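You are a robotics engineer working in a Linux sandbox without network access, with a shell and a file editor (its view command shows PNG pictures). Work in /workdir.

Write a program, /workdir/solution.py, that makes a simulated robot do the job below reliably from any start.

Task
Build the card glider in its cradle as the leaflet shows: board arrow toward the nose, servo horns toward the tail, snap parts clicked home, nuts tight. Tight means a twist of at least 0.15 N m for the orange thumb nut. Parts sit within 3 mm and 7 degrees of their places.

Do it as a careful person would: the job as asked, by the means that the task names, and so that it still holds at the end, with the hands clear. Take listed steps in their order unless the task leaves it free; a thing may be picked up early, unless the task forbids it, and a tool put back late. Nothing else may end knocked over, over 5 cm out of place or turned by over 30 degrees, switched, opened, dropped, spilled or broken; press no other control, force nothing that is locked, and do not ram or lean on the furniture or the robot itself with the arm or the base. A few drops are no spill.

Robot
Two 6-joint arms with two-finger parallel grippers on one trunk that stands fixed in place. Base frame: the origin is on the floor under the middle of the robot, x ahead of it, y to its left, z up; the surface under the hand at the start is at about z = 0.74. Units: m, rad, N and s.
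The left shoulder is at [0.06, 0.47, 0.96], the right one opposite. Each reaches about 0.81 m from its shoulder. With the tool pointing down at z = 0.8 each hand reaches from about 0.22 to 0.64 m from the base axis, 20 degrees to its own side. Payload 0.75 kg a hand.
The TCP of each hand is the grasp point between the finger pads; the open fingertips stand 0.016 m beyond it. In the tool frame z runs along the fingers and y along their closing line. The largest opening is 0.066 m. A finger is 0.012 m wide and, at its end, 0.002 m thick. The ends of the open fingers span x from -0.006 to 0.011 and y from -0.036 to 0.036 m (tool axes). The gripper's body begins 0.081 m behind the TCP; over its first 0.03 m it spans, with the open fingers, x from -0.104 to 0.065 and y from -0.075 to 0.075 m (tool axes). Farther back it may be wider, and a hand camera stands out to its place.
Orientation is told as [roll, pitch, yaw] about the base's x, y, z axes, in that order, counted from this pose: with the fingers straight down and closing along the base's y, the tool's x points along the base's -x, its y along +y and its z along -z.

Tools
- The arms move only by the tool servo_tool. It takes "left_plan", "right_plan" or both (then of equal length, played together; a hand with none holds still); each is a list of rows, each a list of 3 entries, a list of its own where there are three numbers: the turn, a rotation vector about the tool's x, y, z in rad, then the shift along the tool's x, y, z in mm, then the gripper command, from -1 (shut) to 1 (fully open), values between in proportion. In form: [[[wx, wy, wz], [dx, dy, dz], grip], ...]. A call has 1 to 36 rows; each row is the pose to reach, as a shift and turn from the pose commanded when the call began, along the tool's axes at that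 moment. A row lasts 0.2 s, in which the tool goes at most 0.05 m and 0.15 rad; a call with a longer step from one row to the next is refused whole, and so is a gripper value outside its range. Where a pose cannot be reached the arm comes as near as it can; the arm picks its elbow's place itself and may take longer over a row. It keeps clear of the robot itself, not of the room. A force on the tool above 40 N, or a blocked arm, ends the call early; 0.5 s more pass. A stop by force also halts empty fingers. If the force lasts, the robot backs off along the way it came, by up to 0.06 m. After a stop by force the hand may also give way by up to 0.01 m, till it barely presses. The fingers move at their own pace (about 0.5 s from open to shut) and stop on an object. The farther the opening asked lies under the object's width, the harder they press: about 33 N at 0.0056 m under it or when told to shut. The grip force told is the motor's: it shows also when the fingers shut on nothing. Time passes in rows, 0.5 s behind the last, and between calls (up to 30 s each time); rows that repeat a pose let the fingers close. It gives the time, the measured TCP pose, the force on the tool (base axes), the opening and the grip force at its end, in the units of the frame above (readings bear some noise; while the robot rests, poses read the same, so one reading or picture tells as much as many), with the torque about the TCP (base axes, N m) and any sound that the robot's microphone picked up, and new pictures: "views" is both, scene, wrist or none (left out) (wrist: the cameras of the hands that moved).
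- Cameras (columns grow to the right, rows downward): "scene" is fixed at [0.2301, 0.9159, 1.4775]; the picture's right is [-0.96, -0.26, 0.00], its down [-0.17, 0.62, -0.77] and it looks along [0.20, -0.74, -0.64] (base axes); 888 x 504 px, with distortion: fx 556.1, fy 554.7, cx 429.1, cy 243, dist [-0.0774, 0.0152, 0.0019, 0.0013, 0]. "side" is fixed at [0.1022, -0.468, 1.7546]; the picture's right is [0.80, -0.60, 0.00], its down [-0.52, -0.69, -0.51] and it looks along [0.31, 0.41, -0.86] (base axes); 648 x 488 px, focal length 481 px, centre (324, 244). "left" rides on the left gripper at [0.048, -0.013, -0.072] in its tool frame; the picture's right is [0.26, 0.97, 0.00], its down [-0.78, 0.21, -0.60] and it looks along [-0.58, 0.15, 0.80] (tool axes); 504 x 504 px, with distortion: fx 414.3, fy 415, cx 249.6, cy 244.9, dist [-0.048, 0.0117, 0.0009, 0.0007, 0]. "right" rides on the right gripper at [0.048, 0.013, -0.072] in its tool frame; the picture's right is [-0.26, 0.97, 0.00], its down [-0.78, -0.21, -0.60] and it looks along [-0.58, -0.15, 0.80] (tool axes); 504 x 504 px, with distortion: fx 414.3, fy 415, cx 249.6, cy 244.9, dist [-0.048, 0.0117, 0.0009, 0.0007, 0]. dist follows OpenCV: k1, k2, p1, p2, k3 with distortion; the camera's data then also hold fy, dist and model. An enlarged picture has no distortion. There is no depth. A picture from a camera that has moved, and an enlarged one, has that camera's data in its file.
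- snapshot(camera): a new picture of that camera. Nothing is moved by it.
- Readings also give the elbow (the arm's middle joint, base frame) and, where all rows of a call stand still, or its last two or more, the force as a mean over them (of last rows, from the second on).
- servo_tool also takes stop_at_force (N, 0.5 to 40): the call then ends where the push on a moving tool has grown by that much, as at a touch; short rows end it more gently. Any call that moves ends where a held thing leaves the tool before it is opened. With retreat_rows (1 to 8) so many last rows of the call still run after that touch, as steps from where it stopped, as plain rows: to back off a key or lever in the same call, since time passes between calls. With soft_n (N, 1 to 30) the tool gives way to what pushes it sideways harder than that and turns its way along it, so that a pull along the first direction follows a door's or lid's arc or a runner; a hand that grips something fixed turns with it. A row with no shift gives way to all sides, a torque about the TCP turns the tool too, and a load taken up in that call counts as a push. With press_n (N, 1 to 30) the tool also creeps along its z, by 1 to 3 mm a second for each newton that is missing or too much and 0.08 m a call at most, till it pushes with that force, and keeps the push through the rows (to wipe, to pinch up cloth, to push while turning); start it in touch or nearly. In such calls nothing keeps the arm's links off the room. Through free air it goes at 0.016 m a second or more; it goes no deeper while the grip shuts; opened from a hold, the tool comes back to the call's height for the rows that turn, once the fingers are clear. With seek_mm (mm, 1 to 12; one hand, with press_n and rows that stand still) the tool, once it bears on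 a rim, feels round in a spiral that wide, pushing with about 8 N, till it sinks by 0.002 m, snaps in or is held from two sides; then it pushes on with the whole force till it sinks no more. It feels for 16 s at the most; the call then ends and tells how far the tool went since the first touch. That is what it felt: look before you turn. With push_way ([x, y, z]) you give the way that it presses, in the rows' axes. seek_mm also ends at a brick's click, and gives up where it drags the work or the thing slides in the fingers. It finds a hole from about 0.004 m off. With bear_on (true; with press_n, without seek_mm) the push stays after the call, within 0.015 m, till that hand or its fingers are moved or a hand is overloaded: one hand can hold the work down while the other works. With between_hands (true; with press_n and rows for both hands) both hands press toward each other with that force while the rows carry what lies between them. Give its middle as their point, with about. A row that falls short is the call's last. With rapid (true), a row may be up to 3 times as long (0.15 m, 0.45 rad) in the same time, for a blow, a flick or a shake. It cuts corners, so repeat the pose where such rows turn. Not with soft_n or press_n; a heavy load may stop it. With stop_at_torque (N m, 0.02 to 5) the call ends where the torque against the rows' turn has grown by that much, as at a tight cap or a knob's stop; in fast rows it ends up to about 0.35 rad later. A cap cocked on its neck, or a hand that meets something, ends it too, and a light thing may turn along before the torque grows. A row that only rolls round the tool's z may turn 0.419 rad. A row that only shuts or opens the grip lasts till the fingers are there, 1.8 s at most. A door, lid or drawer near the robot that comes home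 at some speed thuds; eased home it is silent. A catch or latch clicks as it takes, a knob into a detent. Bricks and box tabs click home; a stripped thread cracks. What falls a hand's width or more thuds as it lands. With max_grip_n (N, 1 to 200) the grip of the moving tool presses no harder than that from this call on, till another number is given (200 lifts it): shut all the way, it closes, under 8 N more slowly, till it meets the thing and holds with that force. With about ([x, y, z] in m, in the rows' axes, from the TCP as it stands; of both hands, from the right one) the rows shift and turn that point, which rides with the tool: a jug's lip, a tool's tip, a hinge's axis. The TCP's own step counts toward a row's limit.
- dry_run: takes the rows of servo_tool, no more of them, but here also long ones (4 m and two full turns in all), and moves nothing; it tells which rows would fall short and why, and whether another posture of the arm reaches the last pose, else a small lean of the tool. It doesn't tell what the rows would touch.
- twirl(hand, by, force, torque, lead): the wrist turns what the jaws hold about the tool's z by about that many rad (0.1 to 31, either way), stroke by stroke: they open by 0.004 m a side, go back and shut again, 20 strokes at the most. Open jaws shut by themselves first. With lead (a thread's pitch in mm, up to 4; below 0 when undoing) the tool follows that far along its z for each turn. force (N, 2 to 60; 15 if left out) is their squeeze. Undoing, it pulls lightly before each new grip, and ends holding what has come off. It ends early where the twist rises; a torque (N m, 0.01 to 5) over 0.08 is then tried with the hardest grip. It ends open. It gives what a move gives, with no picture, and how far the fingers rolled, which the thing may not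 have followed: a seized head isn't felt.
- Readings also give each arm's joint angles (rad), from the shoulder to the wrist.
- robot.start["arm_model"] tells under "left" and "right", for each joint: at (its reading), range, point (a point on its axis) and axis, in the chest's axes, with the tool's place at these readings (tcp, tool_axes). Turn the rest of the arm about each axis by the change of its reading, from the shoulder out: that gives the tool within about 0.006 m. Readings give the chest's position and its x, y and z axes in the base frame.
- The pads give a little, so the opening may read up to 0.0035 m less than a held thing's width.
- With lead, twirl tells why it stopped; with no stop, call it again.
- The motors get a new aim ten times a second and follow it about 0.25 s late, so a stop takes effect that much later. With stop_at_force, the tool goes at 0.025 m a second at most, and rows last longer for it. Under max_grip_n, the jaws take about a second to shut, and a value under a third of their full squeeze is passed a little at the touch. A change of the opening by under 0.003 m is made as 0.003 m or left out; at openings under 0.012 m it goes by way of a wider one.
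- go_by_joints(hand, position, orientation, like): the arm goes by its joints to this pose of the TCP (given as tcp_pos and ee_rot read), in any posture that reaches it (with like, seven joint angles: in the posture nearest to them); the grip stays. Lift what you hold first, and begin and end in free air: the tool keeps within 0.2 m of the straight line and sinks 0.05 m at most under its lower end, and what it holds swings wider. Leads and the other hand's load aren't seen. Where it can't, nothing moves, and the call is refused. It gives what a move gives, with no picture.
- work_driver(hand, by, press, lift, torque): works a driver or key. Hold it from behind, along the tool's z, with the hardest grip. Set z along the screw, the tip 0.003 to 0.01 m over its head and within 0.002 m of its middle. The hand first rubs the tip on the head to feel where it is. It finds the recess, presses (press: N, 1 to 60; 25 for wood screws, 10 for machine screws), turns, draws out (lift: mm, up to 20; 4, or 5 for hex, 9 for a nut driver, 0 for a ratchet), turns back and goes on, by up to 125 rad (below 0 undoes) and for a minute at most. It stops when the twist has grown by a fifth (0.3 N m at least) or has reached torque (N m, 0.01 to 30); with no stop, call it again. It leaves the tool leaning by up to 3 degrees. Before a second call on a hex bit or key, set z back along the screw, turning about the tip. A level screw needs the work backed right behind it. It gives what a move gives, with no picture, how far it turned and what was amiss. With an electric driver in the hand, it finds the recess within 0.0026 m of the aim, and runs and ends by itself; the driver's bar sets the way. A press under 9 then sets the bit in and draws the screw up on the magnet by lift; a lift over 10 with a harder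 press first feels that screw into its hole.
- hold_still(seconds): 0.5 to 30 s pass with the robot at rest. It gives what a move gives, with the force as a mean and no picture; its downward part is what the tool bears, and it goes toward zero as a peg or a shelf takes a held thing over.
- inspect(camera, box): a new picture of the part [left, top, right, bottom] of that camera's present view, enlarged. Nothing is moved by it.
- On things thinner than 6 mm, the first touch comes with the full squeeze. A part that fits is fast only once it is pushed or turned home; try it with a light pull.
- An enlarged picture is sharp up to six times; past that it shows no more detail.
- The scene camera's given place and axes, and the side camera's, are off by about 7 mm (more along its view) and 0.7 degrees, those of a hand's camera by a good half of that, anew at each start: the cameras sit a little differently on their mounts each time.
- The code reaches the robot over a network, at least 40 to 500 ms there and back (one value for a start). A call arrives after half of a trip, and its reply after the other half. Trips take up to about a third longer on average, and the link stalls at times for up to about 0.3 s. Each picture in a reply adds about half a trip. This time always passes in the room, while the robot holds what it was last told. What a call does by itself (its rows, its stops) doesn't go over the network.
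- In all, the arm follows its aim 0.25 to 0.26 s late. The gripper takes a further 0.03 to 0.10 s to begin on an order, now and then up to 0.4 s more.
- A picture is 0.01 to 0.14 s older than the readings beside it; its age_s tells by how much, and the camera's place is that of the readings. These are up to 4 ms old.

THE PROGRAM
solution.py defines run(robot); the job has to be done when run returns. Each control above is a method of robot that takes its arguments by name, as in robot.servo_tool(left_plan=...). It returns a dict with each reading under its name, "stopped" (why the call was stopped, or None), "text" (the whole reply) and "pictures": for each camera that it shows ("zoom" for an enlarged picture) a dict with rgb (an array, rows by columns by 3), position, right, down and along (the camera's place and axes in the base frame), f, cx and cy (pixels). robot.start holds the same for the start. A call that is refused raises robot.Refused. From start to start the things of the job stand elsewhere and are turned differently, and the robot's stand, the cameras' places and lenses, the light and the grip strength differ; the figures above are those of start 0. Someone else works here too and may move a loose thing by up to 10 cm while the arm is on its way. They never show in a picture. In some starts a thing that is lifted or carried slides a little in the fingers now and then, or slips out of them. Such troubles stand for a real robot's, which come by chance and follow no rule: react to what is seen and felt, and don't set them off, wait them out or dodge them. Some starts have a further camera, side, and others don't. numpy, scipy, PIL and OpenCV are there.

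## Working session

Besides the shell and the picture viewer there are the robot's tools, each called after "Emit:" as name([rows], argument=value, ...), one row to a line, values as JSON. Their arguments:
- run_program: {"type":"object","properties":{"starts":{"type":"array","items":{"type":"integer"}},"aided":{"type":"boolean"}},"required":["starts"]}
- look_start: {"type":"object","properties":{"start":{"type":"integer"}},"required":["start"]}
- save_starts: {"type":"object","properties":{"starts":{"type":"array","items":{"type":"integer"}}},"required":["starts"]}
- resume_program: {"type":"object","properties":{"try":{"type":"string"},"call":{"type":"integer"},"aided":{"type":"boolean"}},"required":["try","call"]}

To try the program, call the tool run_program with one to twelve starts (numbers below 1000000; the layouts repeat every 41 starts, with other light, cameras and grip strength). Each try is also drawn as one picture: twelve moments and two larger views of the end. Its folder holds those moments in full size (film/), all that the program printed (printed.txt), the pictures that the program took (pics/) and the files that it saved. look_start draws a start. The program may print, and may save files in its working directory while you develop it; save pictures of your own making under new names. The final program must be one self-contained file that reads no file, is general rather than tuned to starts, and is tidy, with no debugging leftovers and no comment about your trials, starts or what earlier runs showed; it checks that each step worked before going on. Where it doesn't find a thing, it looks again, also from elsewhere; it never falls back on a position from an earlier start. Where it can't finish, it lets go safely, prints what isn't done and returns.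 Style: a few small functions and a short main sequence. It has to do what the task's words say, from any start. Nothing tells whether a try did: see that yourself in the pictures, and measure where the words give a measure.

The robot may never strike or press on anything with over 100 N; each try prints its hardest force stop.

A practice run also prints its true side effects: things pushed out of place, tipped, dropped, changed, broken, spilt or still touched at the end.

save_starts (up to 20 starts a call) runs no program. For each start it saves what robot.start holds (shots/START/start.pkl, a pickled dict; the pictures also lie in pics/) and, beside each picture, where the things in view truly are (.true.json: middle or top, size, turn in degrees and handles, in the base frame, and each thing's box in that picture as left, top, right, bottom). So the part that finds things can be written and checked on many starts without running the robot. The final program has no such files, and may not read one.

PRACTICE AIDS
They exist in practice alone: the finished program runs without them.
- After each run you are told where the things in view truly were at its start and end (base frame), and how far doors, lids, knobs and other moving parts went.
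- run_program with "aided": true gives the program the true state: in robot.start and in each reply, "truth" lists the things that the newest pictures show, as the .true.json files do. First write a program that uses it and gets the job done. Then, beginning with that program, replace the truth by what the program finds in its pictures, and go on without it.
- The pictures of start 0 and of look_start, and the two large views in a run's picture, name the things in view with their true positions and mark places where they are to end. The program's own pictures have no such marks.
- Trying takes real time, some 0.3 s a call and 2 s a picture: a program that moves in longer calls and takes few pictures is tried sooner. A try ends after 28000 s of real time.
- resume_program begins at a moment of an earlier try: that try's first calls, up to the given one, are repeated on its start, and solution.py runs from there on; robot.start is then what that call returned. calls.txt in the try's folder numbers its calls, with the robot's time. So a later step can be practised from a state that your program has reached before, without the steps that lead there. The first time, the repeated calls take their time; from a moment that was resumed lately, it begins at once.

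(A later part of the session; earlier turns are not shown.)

View /workdir/tmp/m0.png

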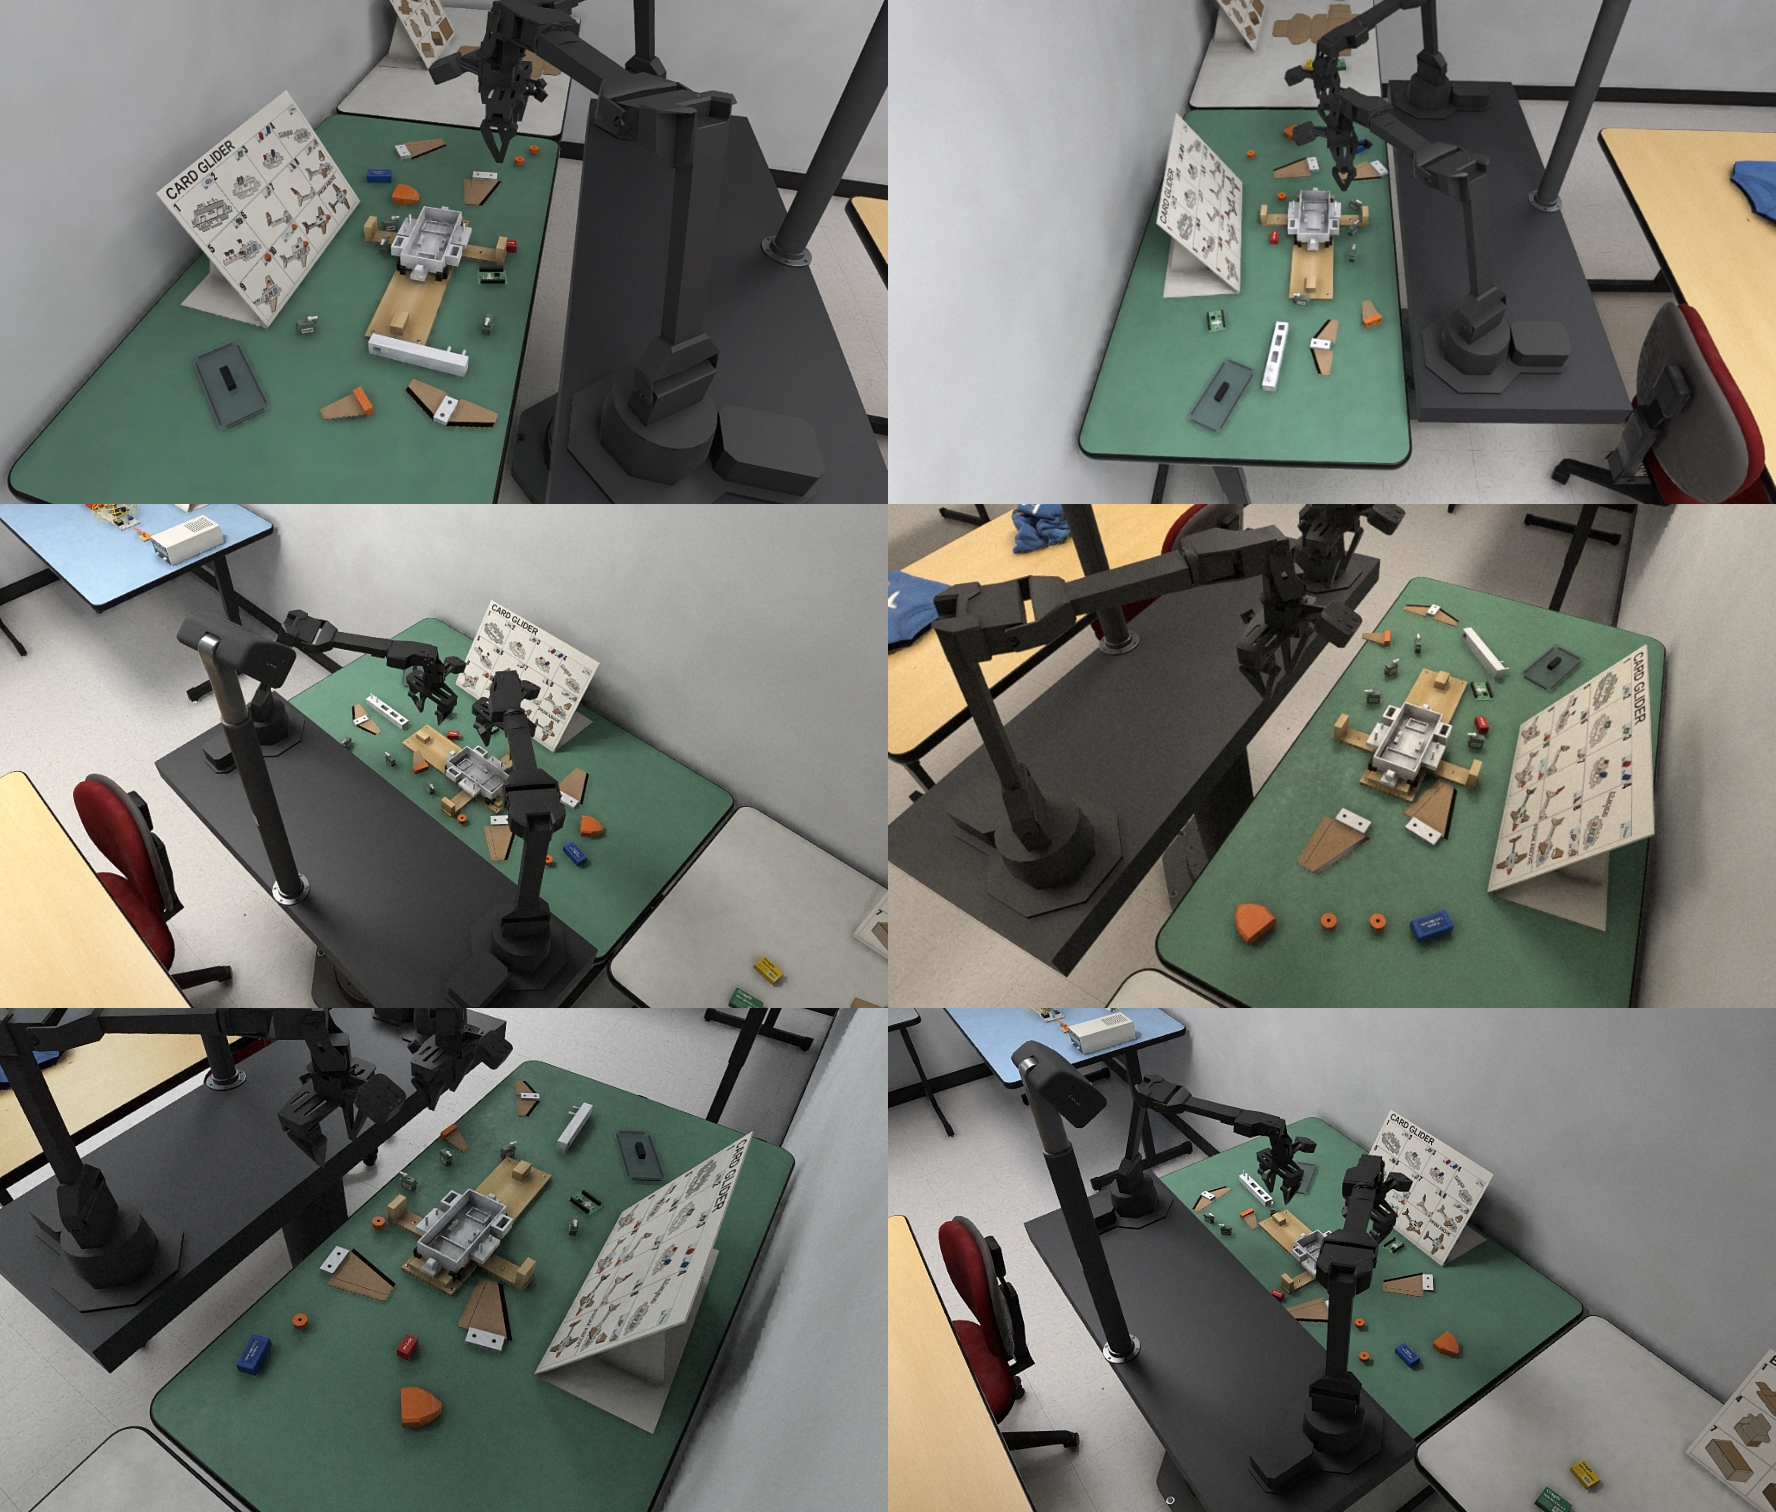

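View /workdir/tmp/m1.png

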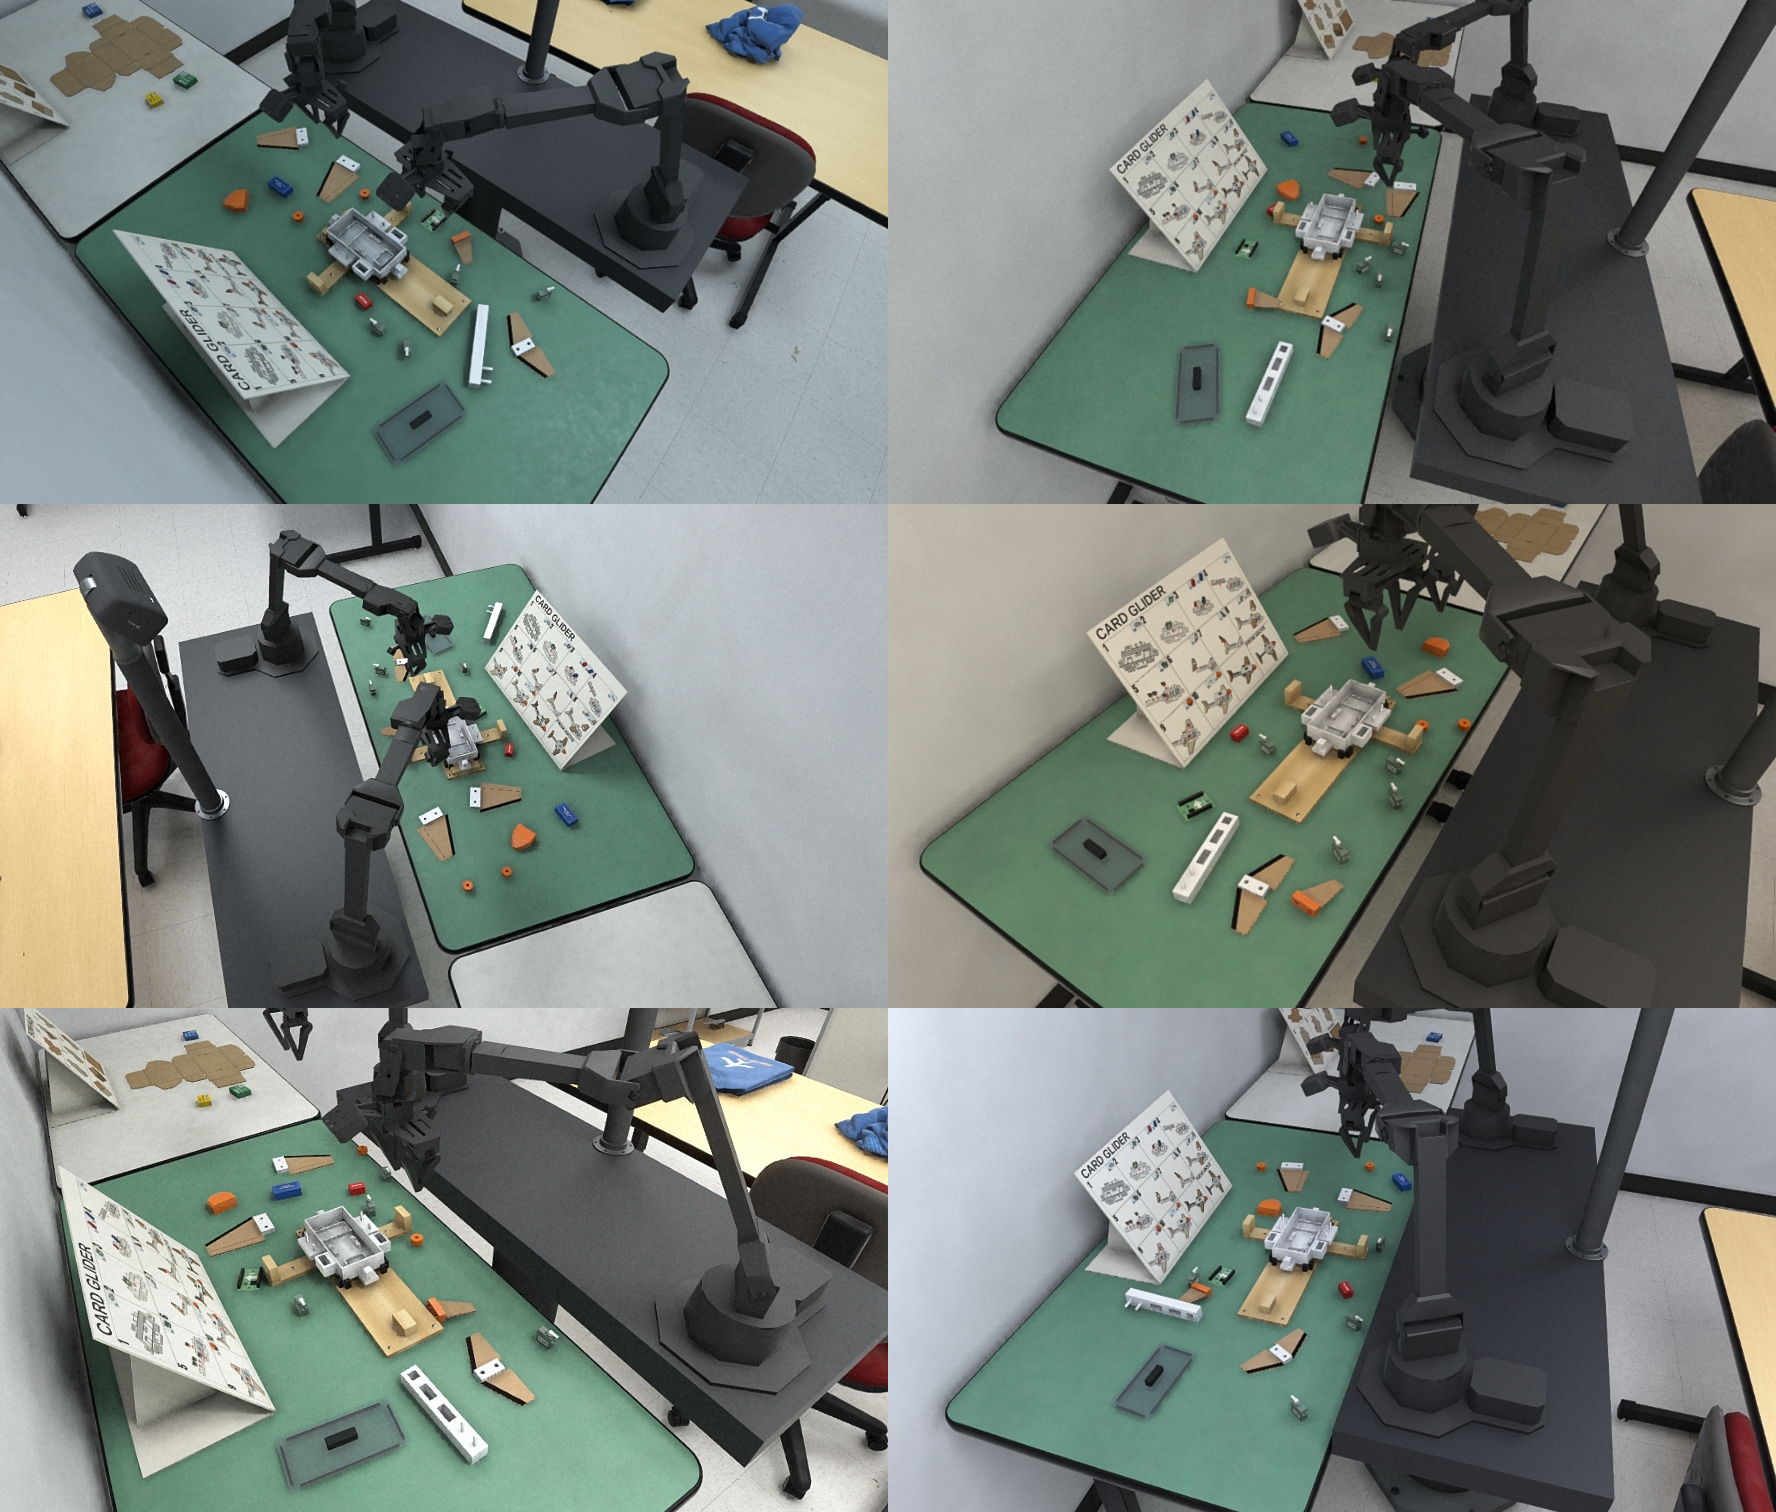

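```bash
cd /workdir; cat > tmp/stats.py <<'E'
import json,glob,collections,numpy as np,pickle
D=collections.defaultdict(list)
for s in range(40):
    seen={}
    for f in glob.glob(f'shots/{s}/pics/*.true.json'):
        for t in json.load(open(f))['things']:
            seen[(t['name'],tuple(t['centre']))]=t
    for t in seen.values(): D[t['name']].append((s,t))
for n,l in D.items():
    c=np.array([t['centre'] for s,t in l])
    print(n,len(l),c.min(0),c.max(0),set((tuple(t['size']),t['tilt'],tuple(t['foot_top_z'])) for s,t in l), set(k for s,t in l for k in t))
import sys
for n in ['glider tail boom','card tail fin','clear glider hatch','card tailplane','left card wing','right card wing','glider nose','glider control board']:
    print(n,[(s,t['centre'][:2],int(t['yaw']),t['tilt']) for s,t in D[n]])
E
python3 tmp/stats.py
```

```text
glider battery 40 [ 0.244 -0.489  0.751] [0.695 0.044 0.751] {((0.03, 0.06, 0.022), 0, (0.74, 0.762))} {'size', 'foot_top_z', 'centre', 'box', 'yaw', 'tilt', 'name'}
glider receiver 40 [ 0.228 -0.287  0.75 ] [0.734 0.517 0.75 ] {((0.02, 0.034, 0.02), 0, (0.74, 0.76))} {'size', 'foot_top_z', 'centre', 'box', 'yaw', 'tilt', 'name'}
card tailplane 40 [0.266 0.281 0.745] [0.48  0.633 0.745] {((0.056, 0.15, 0.01), 0, (0.74, 0.75))} {'size', 'foot_top_z', 'centre', 'box', 'yaw', 'tilt', 'name'}
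glider servo 160 [ 0.208 -0.282  0.757] [0.65  0.59  0.757] {((0.04, 0.013, 0.035), 0, (0.74, 0.775))} {'size', 'foot_top_z', 'centre', 'box', 'yaw', 'tilt', 'name'}
left card wing 40 [ 0.36  -0.437  0.745] [0.715 0.082 0.745] {((0.094, 0.138, 0.01), 0, (0.74, 0.75))} {'size', 'foot_top_z', 'centre', 'box', 'yaw', 'tilt', 'name'}
right card wing 40 [ 0.239 -0.464  0.745] [0.46  0.014 0.745] {((0.094, 0.138, 0.01), 0, (0.74, 0.75))} {'size', 'foot_top_z', 'centre', 'box', 'yaw', 'tilt', 'name'}
glider control board 40 [ 0.259 -0.131  0.745] [0.704 0.492 0.745] {((0.04, 0.058, 0.011), 0, (0.74, 0.751))} {'size', 'foot_top_z', 'centre', 'box', 'yaw', 'tilt', 'name'}
glider tail boom 40 [0.262 0.116 0.754] [0.724 0.584 0.762] {((0.169, 0.028, 0.044), 0, (0.74, 0.784)), ((0.169, 0.028, 0.044), 90, (0.74, 0.768))} {'size', 'foot_top_z', 'centre', 'box', 'yaw', 'tilt', 'name'}
card tail fin 40 [0.212 0.132 0.745] [0.602 0.645 0.75 ] {((0.048, 0.018, 0.072), 99, (0.731, 0.76)), ((0.048, 0.018, 0.072), 88, (0.74, 0.76)), ((0.048, 0.018, 0.072), 92, (0.738, 0.759)), ((0.048, 0.018, 0.072), 90, (0.74, 0.76)), ((0.048, 0.018, 0.072), 97, (0.733, 0.76)), ((0.048, 0.018, 0.072), 88, (0.74, 0.761))} {'size', 'foot_top_z', 'centre', 'box', 'yaw', 'tilt', 'name'}
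glider nose 40 [ 0.252 -0.423  0.752] [ 0.723 -0.059  0.752] {((0.059, 0.056, 0.024), 0, (0.74, 0.764))} {'size', 'foot_top_z', 'centre', 'box', 'yaw', 'tilt', 'name'}
clear glider hatch 40 [0.503 0.268 0.751] [0.758 0.632 0.751] {((0.17, 0.084, 0.023), 0, (0.74, 0.763))} {'size', 'foot_top_z', 'centre', 'box', 'yaw', 'tilt', 'name'}
orange thumb nut 80 [ 0.201 -0.465  0.749] [0.703 0.228 0.749] {((0.024, 0.024, 0.018), 0, (0.74, 0.758))} {'size', 'foot_top_z', 'centre', 'box', 'yaw', 'tilt', 'name'}
glider tail boom [(0, [0.41, 0.332], -2, 90), (1, [0.482, 0.438], -96, 0), (2, [0.412, 0.35], -90, 0), (3, [0.524, 0.444], 133, 90), (4, [0.472, 0.395], -85, 90), (5, [0.441, 0.414], -93, 0), (6, [0.471, 0.355], -148, 90), (7, [0.455, 0.494], -91, 0), (8, [0.724, 0.464], -125, 90), (9, [0.496, 0.51], -80, 0), (10, [0.449, 0.304], -87, 0), (11, [0.62, 0.36], 178, 90), (12, [0.641, 0.116], -87, 90), (13, [0.284, 0.324], 90, 90), (14, [0.685, 0.443], 109, 90), (15, [0.688, 0.353], 158, 90), (16, [0.454, 0.437], -70, 0), (17, [0.452, 0.227], -4, 90), (18, [0.415, 0.43], -94, 0), (19, [0.48, 0.492], -106, 0), (20, [0.47, 0.309], -86, 0), (21, [0.472, 0.506], -120, 0), (22, [0.531, 0.444], -66, 0), (23, [0.459, 0.584], -117, 0), (24, [0.45, 0.432], -91, 0), (25, [0.436, 0.409], -75, 0), (26, [0.262, 0.455], -88, 90), (27, [0.484, 0.472], -82, 0), (28, [0.42, 0.486], -98, 90), (29, [0.525, 0.543], -81, 90), (30, [0.434, 0.474], -83, 90), (31, [0.482, 0.349], -86, 0), (32, [0.436, 0.541], -97, 90), (33, [0.311, 0.439], 66, 90), (34, [0.475, 0.448], -87, 0), (35, [0.47, 0.499], -87, 0), (36, [0.447, 0.536], -88, 0), (37, [0.553, 0.583], -103, 0), (38, [0.476, 0.54], -91, 0), (39, [0.485, 0.516], -131, 90)]
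card tail fin [(0, [0.489, 0.471], 136, 97), (1, [0.271, 0.31], 25, 97), (2, [0.334, 0.132], 161, 88), (3, [0.261, 0.382], -71, 99), (4, [0.285, 0.213], 84, 97), (5, [0.352, 0.299], 3, 97), (6, [0.309, 0.179], 159, 97), (7, [0.538, 0.309], -75, 88), (8, [0.309, 0.14], -90, 97), (9, [0.308, 0.473], -5, 97), (10, [0.317, 0.138], -96, 97), (11, [0.575, 0.305], 168, 92), (12, [0.309, 0.135], -53, 97), (13, [0.473, 0.285], 17, 88), (14, [0.503, 0.441], 178, 97), (15, [0.308, 0.35], 81, 97), (16, [0.305, 0.458], 14, 97), (17, [0.287, 0.364], -16, 97), (18, [0.252, 0.212], 43, 97), (19, [0.507, 0.281], 45, 97), (20, [0.443, 0.493], 57, 97), (21, [0.253, 0.353], 29, 97), (22, [0.348, 0.645], 106, 97), (23, [0.244, 0.474], -51, 97), (24, [0.387, 0.3], 176, 90), (25, [0.366, 0.564], 158, 97), (26, [0.453, 0.442], -139, 97), (27, [0.281, 0.395], 142, 97), (28, [0.224, 0.447], -170, 97), (29, [0.304, 0.482], 78, 97), (30, [0.212, 0.35], -65, 99), (31, [0.302, 0.153], -17, 97), (32, [0.448, 0.341], -8, 88), (33, [0.225, 0.278], -69, 97), (34, [0.36, 0.377], 1, 88), (35, [0.309, 0.539], -25, 97), (36, [0.364, 0.386], -66, 97), (37, [0.602, 0.413], -160, 97), (38, [0.3, 0.293], 64, 97), (39, [0.339, 0.275], -24, 97)]
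clear glider hatch [(0, [0.694, 0.473], -42, 0), (1, [0.592, 0.536], -112, 0), (2, [0.619, 0.437], -138, 0), (3, [0.682, 0.473], -110, 0), (4, [0.637, 0.402], 123, 0), (5, [0.601, 0.384], -141, 0), (6, [0.666, 0.354], 166, 0), (7, [0.591, 0.53], -66, 0), (8, [0.527, 0.478], 103, 0), (9, [0.662, 0.6], 176, 0), (10, [0.59, 0.268], 172, 0), (11, [0.542, 0.529], 85, 0), (12, [0.664, 0.317], -9, 0), (13, [0.648, 0.413], -106, 0), (14, [0.506, 0.59], -132, 0), (15, [0.625, 0.493], 4, 0), (16, [0.608, 0.446], 140, 0), (17, [0.648, 0.465], 56, 0), (18, [0.526, 0.482], -67, 0), (19, [0.601, 0.593], 83, 0), (20, [0.574, 0.373], -101, 0), (21, [0.629, 0.484], -124, 0), (22, [0.625, 0.622], -2, 0), (23, [0.589, 0.546], 95, 0), (24, [0.608, 0.452], -42, 0), (25, [0.62, 0.396], 6, 0), (26, [0.595, 0.483], 73, 0), (27, [0.584, 0.399], -101, 0), (28, [0.596, 0.505], -39, 0), (29, [0.654, 0.374], 90, 0), (30, [0.576, 0.526], -49, 0), (31, [0.758, 0.365], 106, 0), (32, [0.57, 0.455], -92, 0), (33, [0.559, 0.487], 107, 0), (34, [0.583, 0.55], -112, 0), (35, [0.631, 0.4], 99, 0), (36, [0.578, 0.47], 136, 0), (37, [0.697, 0.632], 166, 0), (38, [0.565, 0.456], 98, 0), (39, [0.503, 0.295], 109, 0)]
card tailplane [(0, [0.339, 0.427], 78, 0), (1, [0.378, 0.404], -8, 0), (2, [0.336, 0.382], 167, 0), (3, [0.351, 0.562], 87, 0), (4, [0.334, 0.452], 31, 0), (5, [0.304, 0.482], 104, 0), (6, [0.415, 0.418], -23, 0), (7, [0.375, 0.331], -16, 0), (8, [0.408, 0.389], -9, 0), (9, [0.396, 0.515], 4, 0), (10, [0.341, 0.281], -2, 0), (11, [0.344, 0.397], 151, 0), (12, [0.47, 0.406], -131, 0), (13, [0.48, 0.483], -103, 0), (14, [0.318, 0.498], -170, 0), (15, [0.439, 0.528], 8, 0), (16, [0.3, 0.312], -16, 0), (17, [0.463, 0.376], 12, 0), (18, [0.266, 0.439], 3, 0), (19, [0.289, 0.538], 28, 0), (20, [0.344, 0.303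], -146, 0), (21, [0.293, 0.453], 90, 0), (22, [0.374, 0.491], -178, 0), (23, [0.293, 0.614], 25, 0), (24, [0.347, 0.511], 41, 0), (25, [0.303, 0.43], -117, 0), (26, [0.372, 0.596], 21, 0), (27, [0.374, 0.378], 14, 0), (28, [0.314, 0.465], 7, 0), (29, [0.403, 0.416], 171, 0), (30, [0.333, 0.523], -8, 0), (31, [0.31, 0.375], -7, 0), (32, [0.316, 0.361], 146, 0), (33, [0.328, 0.599], -88, 0), (34, [0.301, 0.633], 34, 0), (35, [0.388, 0.515], 15, 0), (36, [0.311, 0.544], 24, 0), (37, [0.398, 0.586], -80, 0), (38, [0.391, 0.533], 2, 0), (39, [0.322, 0.496], -34, 0)]
left card wing [(0, [0.601, -0.358], 123, 0), (1, [0.477, -0.237], -78, 0), (2, [0.585, -0.255], -84, 0), (3, [0.563, -0.056], -13, 0), (4, [0.589, -0.15], 17, 0), (5, [0.549, -0.192], 47, 0), (6, [0.36, -0.206], -84, 0), (7, [0.457, -0.188], -104, 0), (8, [0.51, -0.151], -111, 0), (9, [0.7, -0.177], -36, 0), (10, [0.564, -0.27], -91, 0), (11, [0.541, -0.228], 11, 0), (12, [0.715, -0.321], -4, 0), (13, [0.518, -0.329], 8, 0), (14, [0.565, -0.076], -77, 0), (15, [0.615, -0.225], -176, 0), (16, [0.56, -0.222], -174, 0), (17, [0.577, -0.155], -48, 0), (18, [0.481, -0.437], -105, 0), (19, [0.556, -0.009], 0, 0), (20, [0.578, -0.248], -84, 0), (21, [0.53, -0.028], -167, 0), (22, [0.693, -0.086], -76, 0), (23, [0.544, 0.082], -51, 0), (24, [0.555, -0.104], -28, 0), (25, [0.581, -0.087], 130, 0), (26, [0.552, -0.16], 61, 0), (27, [0.558, -0.277], 158, 0), (28, [0.546, -0.038], 68, 0), (29, [0.559, -0.146], -171, 0), (30, [0.545, -0.12], -5, 0), (31, [0.556, -0.252], 0, 0), (32, [0.528, -0.349], -72, 0), (33, [0.506, -0.054], -99, 0), (34, [0.496, -0.175], -111, 0), (35, [0.526, -0.154], 51, 0), (36, [0.424, -0.116], 15, 0), (37, [0.521, -0.103], 116, 0), (38, [0.365, -0.293], -118, 0), (39, [0.506, -0.142], 161, 0)]
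right card wing [(0, [0.405, -0.202], -172, 0), (1, [0.271, -0.215], 119, 0), (2, [0.308, -0.22], -42, 0), (3, [0.423, -0.201], -6, 0), (4, [0.351, -0.208], 100, 0), (5, [0.272, -0.12], -110, 0), (6, [0.362, -0.419], 55, 0), (7, [0.308, -0.118], -173, 0), (8, [0.334, -0.208], 12, 0), (9, [0.37, -0.103], 156, 0), (10, [0.341, -0.464], -100, 0), (11, [0.318, -0.178], -87, 0), (12, [0.326, -0.223], 167, 0), (13, [0.337, -0.227], -100, 0), (14, [0.356, -0.366], 111, 0), (15, [0.391, -0.196], -80, 0), (16, [0.313, -0.216], -126, 0), (17, [0.374, -0.26], 52, 0), (18, [0.277, -0.216], 1, 0), (19, [0.315, -0.039], 82, 0), (20, [0.392, -0.256], 3, 0), (21, [0.289, -0.021], 163, 0), (22, [0.353, -0.096], -49, 0), (23, [0.239, 0.014], -149, 0), (24, [0.369, -0.173], -101, 0), (25, [0.344, -0.047], 72, 0), (26, [0.355, -0.148], 115, 0), (27, [0.35, -0.113], -139, 0), (28, [0.3, -0.115], 172, 0), (29, [0.316, -0.176], 169, 0), (30, [0.428, -0.305], -103, 0), (31, [0.345, -0.214], -95, 0), (32, [0.46, -0.184], -38, 0), (33, [0.346, -0.12], -179, 0), (34, [0.309, -0.119], -72, 0), (35, [0.306, -0.043], -140, 0), (36, [0.279, -0.104], 10, 0), (37, [0.341, -0.057], -88, 0), (38, [0.335, -0.049], -79, 0), (39, [0.254, -0.222], 31, 0)]
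glider nose [(0, [0.567, -0.117], -180, 0), (1, [0.486, -0.4], 133, 0), (2, [0.499, -0.373], -55, 0), (3, [0.364, -0.393], 158, 0), (4, [0.594, -0.359], 38, 0), (5, [0.474, -0.423], -86, 0), (6, [0.578, -0.341], -44, 0), (7, [0.606, -0.059], 136, 0), (8, [0.527, -0.29], -145, 0), (9, [0.412, -0.254], -96, 0), (10, [0.565, -0.402], -80, 0), (11, [0.536, -0.069], -88, 0), (12, [0.626, -0.174], -100, 0), (13, [0.693, -0.228], -49, 0), (14, [0.595, -0.275], 107, 0), (15, [0.348, -0.323], 4, 0), (16, [0.496, -0.405], 41, 0), (17, [0.636, -0.332], -19, 0), (18, [0.414, -0.223], 85, 0), (19, [0.553, -0.265], -26, 0), (20, [0.555, -0.375], -138, 0), (21, [0.446, -0.282], 89, 0), (22, [0.522, -0.112], -108, 0), (23, [0.427, -0.239], -58, 0), (24, [0.555, -0.36], 141, 0), (25, [0.348, -0.26], -158, 0), (26, [0.427, -0.328], 142, 0), (27, [0.723, -0.327], 5, 0), (28, [0.647, -0.194], -153, 0), (29, [0.573, -0.301], -29, 0), (30, [0.297, -0.287], -5, 0), (31, [0.676, -0.418], 26, 0), (32, [0.651, -0.14], -92, 0), (33, [0.579, -0.185], 42, 0), (34, [0.272, -0.292], -99, 0), (35, [0.252, -0.201], -159, 0), (36, [0.429, -0.349], -149, 0), (37, [0.548, -0.258], -2, 0), (38, [0.614, -0.293], -78, 0), (39, [0.417, -0.305], -121, 0)]
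glider control board [(0, [0.326, 0.106], 105, 0), (1, [0.636, 0.34], -166, 0), (2, [0.585, 0.073], 81, 0), (3, [0.549, 0.312], -152, 0), (4, [0.604, 0.193], 73, 0), (5, [0.622, -0.055], 95, 0), (6, [0.295, 0.07], -92, 0), (7, [0.638, 0.171], 178, 0), (8, [0.559, 0.137], 111, 0), (9, [0.588, 0.433], -24, 0), (10, [0.587, -0.127], -28, 0), (11, [0.546, 0.214], -7, 0), (12, [0.556, 0.162], -125, 0), (13, [0.54, 0.051], 92, 0), (14, [0.32, 0.132], 25, 0), (15, [0.409, 0.307], -63, 0), (16, [0.516, 0.097], -169, 0), (17, [0.567, 0.138], -162, 0), (18, [0.54, 0.155], 51, 0), (19, [0.589, 0.369], -116, 0), (20, [0.587, 0.222], 53, 0), (21, [0.259, 0.219], 5, 0), (22, [0.628, 0.193], 62, 0), (23, [0.596, 0.327], -47, 0), (24, [0.585, 0.245], 120, 0), (25, [0.355, 0.253], 104, 0), (26, [0.57, 0.277], -24, 0), (27, [0.62, 0.143], 87, 0), (28, [0.61, 0.369], -34, 0), (29, [0.608, 0.109], 126, 0), (30, [0.325, 0.202], -22, 0), (31, [0.649, -0.131], -172, 0), (32, [0.619, 0.107], 154, 0), (33, [0.423, 0.485], 38, 0), (34, [0.534, 0.228], 115, 0), (35, [0.619, 0.147], 115, 0), (36, [0.542, -0.003], 174, 0), (37, [0.704, 0.492], 10, 0), (38, [0.608, 0.269], -175, 0), (39, [0.56, 0.063], 24, 0)]
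```

```bash
cd /workdir; cat > solution.py <<'E'
import numpy as np
from PIL import Image
def run(robot):
    print(robot.start.keys())
    print(robot.start.get('truth'))
    import sys,os
    print(sys.version, os.getcwd(), os.cpu_count())
    r=robot.inspect(camera='scene',box=[150,80,370,330])
    Image.fromarray(r['pictures']['zoom']['rgb']).save('z1.png')
    print({k:v for k,v in r['pictures']['zoom'].items() if k!='rgb'}, r['pictures']['zoom']['rgb'].shape)
    print(r['text'])
    r=robot.go_by_joints(hand='left',position=[0.42,0.15,1.02],orientation=[0,-0.25,0])
    print(r['text'])
    r=robot.snapshot(camera='left')
    print(r['text'])
    for b in ([0,252,252,504],[126,252,378,504],[0,126,252,378],[126,126,378,378],[0,0,504,504]):
        r=robot.inspect(camera='left',box=b)
        print({k:v for k,v in r['pictures']['zoom'].items() if k!='rgb'}, r['pictures']['zoom']['rgb'].shape,r.get('clock'))
E
```

```text
(no output)
```

Emit:
run_program(starts=[0], aided=true)

```text
start 0: the program ran to its end; ended at 3 s after 8 calls; force stops 0; side effects: none; picture: runs/003_start0/film.png
truly, at the start (base frame, m): glider battery middle [0.661, -0.182, 0.751], turned -75.0 degrees; glider receiver middle [0.31, 0.012, 0.75], turned -78.0 degrees; card tailplane middle [0.339, 0.427, 0.745], turned 78.0 degrees; glider servo middle [0.617, 0.332, 0.757], turned 27.0 degrees; glider servo middle [0.568, 0.009, 0.757], turned 29.0 degrees; glider servo middle [0.558, 0.081, 0.757], turned -82.0 degrees; glider servo middle [0.309, 0.245, 0.757], turned -95.0 degrees; left card wing middle [0.601, -0.358, 0.745], turned 123.0 degrees; right card wing middle [0.405, -0.202, 0.745], turned -172.0 degrees; glider control board middle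 [0.326, 0.106, 0.745], turned 105.0 degrees; glider tail boom middle [0.41, 0.332, 0.754], turned -2.0 degrees; card tail fin middle [0.489, 0.471, 0.746], turned 136.0 degrees; glider nose middle [0.567, -0.117, 0.752], turned -180.0 degrees; clear glider hatch middle [0.694, 0.473, 0.751], turned -42.0 degrees; orange thumb nut middle [0.305, -0.414, 0.749], turned 128.0 degrees; orange thumb nut middle [0.334, -0.345, 0.749], turned 118.0 degrees
truly, at the end (base frame, m): glider battery middle [0.661, -0.182, 0.751], turned -75.0 degrees; glider receiver middle [0.31, 0.012, 0.75], turned -78.0 degrees; card tailplane middle [0.339, 0.427, 0.745], turned 78.0 degrees; glider servo middle [0.617, 0.332, 0.757], turned 27.0 degrees; glider servo middle [0.568, 0.009, 0.757], turned 29.0 degrees; glider servo middle [0.558, 0.081, 0.757], turned -82.0 degrees; glider servo middle [0.309, 0.245, 0.757], turned -95.0 degrees; left card wing middle [0.601, -0.358, 0.745], turned 123.0 degrees; right card wing middle [0.405, -0.202, 0.745], turned -172.0 degrees; glider control board middle [0.326, 0.106, 0.745], turned 105.0 degrees; glider tail boom middle [0.41, 0.332, 0.754], turned -2.0 degrees; card tail fin middle [0.489, 0.471, 0.746], turned 136.0 degrees; glider nose middle [0.567, -0.117, 0.752], turned -180.0 degrees; clear glider hatch middle [0.694, 0.473, 0.751], turned -42.0 degrees; orange thumb nut middle [0.305, -0.414, 0.749], turned 128.0 degrees; orange thumb nut middle [0.334, -0.345, 0.749], turned 118.0 degrees
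.74, 0.758]}, {'name': 'orange thumb nut', 'centre': [0.334, -0.345, 0.749], 'size': [0.024, 0.024, 0.018], 'yaw': 118.0, 'tilt': 0, 'foot_top_z': [0.74, 0.758]}]
3.13.15 (main, Aug  5 2026, 12:25:43) [GCC 15.3.0] /workdir/runs/003_start0 2
{'position': array([0.2301, 0.9159, 1.4775]), 'right': array([-0.9648, -0.2629,  0.    ]), 'down': array([-0.1679,  0.6161, -0.7696]), 'along': array([ 0.2023, -0.7425, -0.6385]), 'f': 1090.2, 'cx': 783.7, 'cy': 330.3, 'age_s': 0.045} (505, 888, 3)
1.96 times; it has an f, cx and cy of its own
clock: 1.9
left_tcp_pos: [0.4183, 0.1497, 1.0166]
left_ee_rot: [0.004, -0.235, 0.002]
left_force: [0.4, -1.0, 5.2]
left_ft_torque: [0.11, 0.25, 0.06]
left_gripper_width: 0.066
left_gripper_force: 0.1
left_joint angles: [0.799, 0.311, 0.0, 1.316, -0.173, 1.356, 0.824]
left_elbow: [0.1631, 0.364, 1.2281]
right_tcp_pos: [0.3368, -0.103, 0.9781]
right_ee_rot: [-0.012, 0.005, 0.004]
right_force: [4.4, 5.9, 2.4]
right_ft_torque: [-0.33, 0.11, -0.02]
right_gripper_width: 0.066
right_gripper_force: 0.0
right_joint angles: [0.925, 0.374, 0.0, 1.33, -0.002, 1.45, 0.922]
right_elbow: [0.159, -0.3379, 1.2169]
chest position: [-0.0001, 0.0001, 0.96]
chest axes: [[1.0, 0.0, 0.0], [0.0, 1.0, 0.0], [0.0, 0.0, 1.0]]
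taken
{'position': array([0.3552, 0.1369, 1.0757]), 'right': array([-0.2505,  0.9664, -0.0575]), 'down': array([0.6138, 0.2045, 0.7625]), 'along': array([ 0.7486,  0.1558, -0.6444]), 'f': 802.7, 'cx': 499.3, 'cy': -13.1, 'age_s': 0.028} (504, 504, 3) None
{'position': array([0.3552, 0.1369, 1.0756]), 'right': array([-0.2505,  0.9664, -0.0574]), 'down': array([0.6138, 0.2044, 0.7625]), 'along': array([ 0.7486,  0.1558, -0.6445]), 'f': 811.9, 'cx': 247.5, 'cy': -13.6, 'age_s': 0.031} (504, 504, 3) None
{'position': array([0.3552, 0.1369, 1.0756]), 'right': array([-0.2505,  0.9664, -0.0573]), 'down': array([0.6139, 0.2044, 0.7625]), 'along': array([ 0.7486,  0.1558, -0.6445]), 'f': 810.9, 'cx': 499.3, 'cy': 238.1, 'age_s': 0.02} (504, 504, 3) None
{'position': array([0.3552, 0.1369, 1.0756]), 'right': array([-0.2505,  0.9664, -0.0572]), 'down': array([0.6139, 0.2043, 0.7624]), 'along': array([ 0.7485,  0.1559, -0.6445]), 'f': 821.6, 'cx': 247.3, 'cy': 237.9, 'age_s': 0.022} (504, 504, 3) None
{'position': array([0.3552, 0.1369, 1.0755]), 'right': array([-0.2505,  0.9665, -0.0571]), 'down': array([0.614 , 0.2042, 0.7624]), 'along': array([ 0.7485,  0.1559, -0.6445]), 'f': 401.4, 'cx': 249.9, 'cy': 245.3, 'age_s': 0.045} (504, 504, 3) None
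```

```bash
cd /workdir; ls -R runs/003_start0; cat runs/003_start0/calls.txt; head -c 600 runs/003_start0/printed.txt
```

```text
runs/003_start0:
calls.txt
film
film.png
pics
printed.txt
solution.py
z1.png

runs/003_start0/film:
00_0s.png
01_0s.png
02_0s.png
03_0s.png
04_0s.png
05_0s.png
06_3s.png
07_3s.png
08_3s.png
09_3s.png
10_3s.png
11_3s.png

runs/003_start0/pics:
000_left.json
000_left.png
000_right.json
000_right.png
000_scene.json
000_scene.png
000_side.json
000_side.png
001_zoom.json
001_zoom.png
003_left.json
003_left.png
004_zoom.json
004_zoom.png
005_zoom.json
005_zoom.png
006_zoom.json
006_zoom.png
007_zoom.json
007_zoom.png
008_zoom.json
008_zoom.png
1 0.1 s inspect
2 1.9 s go_by_joints
3 2.0 s snapshot
4 2.2 s inspect
5 2.4 s inspect
6 2.6 s inspect
7 2.7 s inspect
8 2.9 s inspect
dict_keys(['stopped', 'text', 'clock', 'left_tcp_pos', 'left_ee_rot', 'left_force', 'left_ft_torque', 'left_gripper_width', 'left_gripper_force', 'left_joint angles', 'left_elbow', 'right_tcp_pos', 'right_ee_rot', 'right_force', 'right_ft_torque', 'right_gripper_width', 'right_gripper_force', 'right_joint angles', 'right_elbow', 'chest position', 'chest axes', 'truth', 'pictures', 'arm_model'])
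[{'name': 'glider battery', 'centre': [0.661, -0.182, 0.751], 'size': [0.03, 0.06, 0.022], 'yaw': -75.0, 'tilt': 0, 'foot_top_z': [0.74, 0.762]}, {'name': 'glider receiver', 'centre': [0.31, 0.012, 0.75
```

View /workdir/runs/003_start0/film.png

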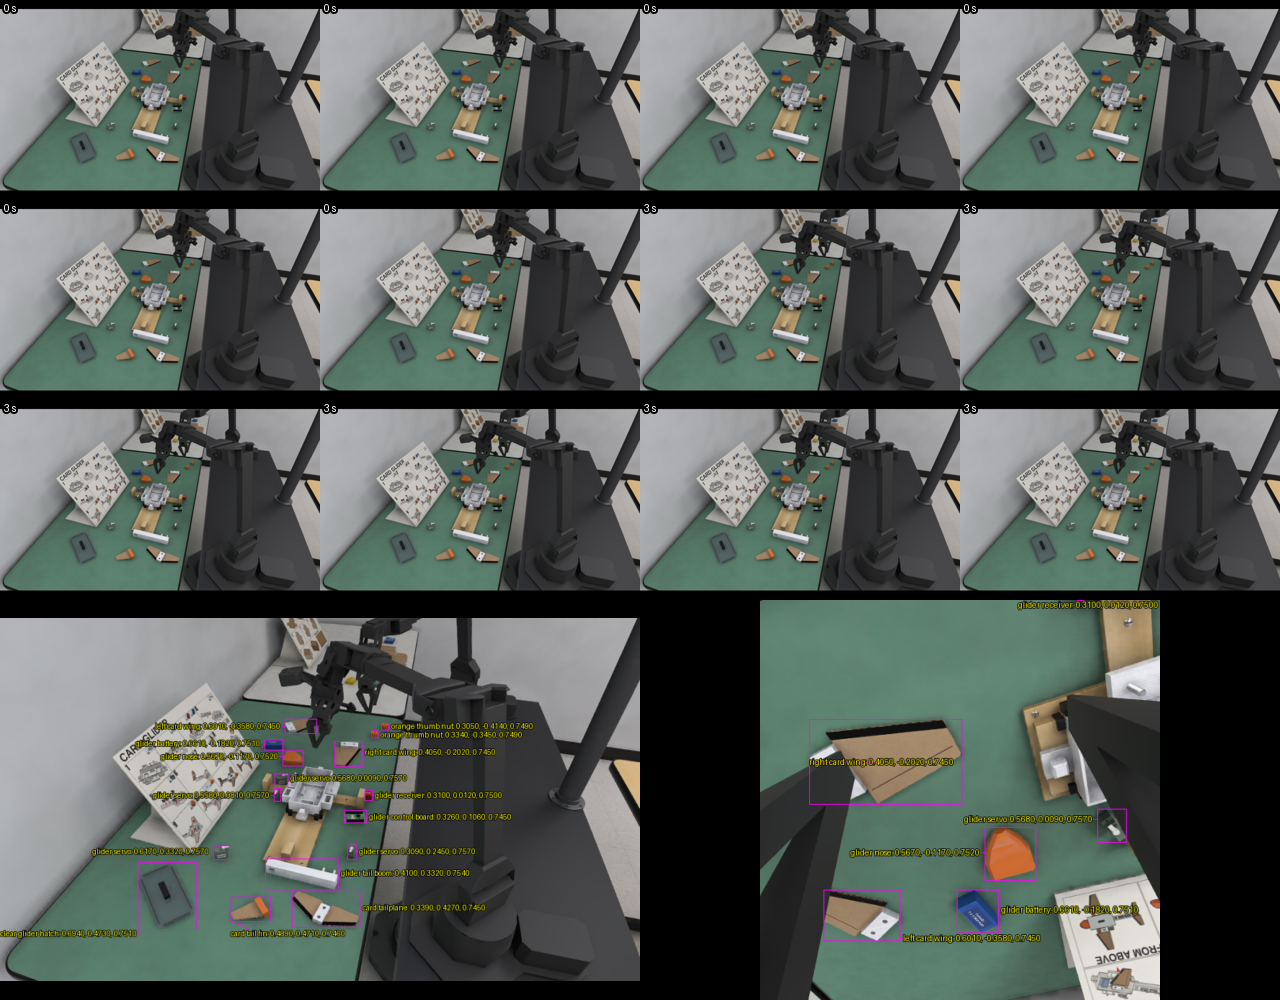

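```bash
cd /workdir; python3 -c "
from PIL import Image
fs=['003_left','004_zoom','005_zoom','006_zoom','007_zoom','008_zoom']
o=Image.new('RGB',(1512,1008))
for i,f in enumerate(fs): o.paste(Image.open(f'runs/003_start0/pics/{f}.png').rotate(180),((i%3)*504,(i//3)*504))
o.save('tmp/a.png')"
```

```text
(no output)
```

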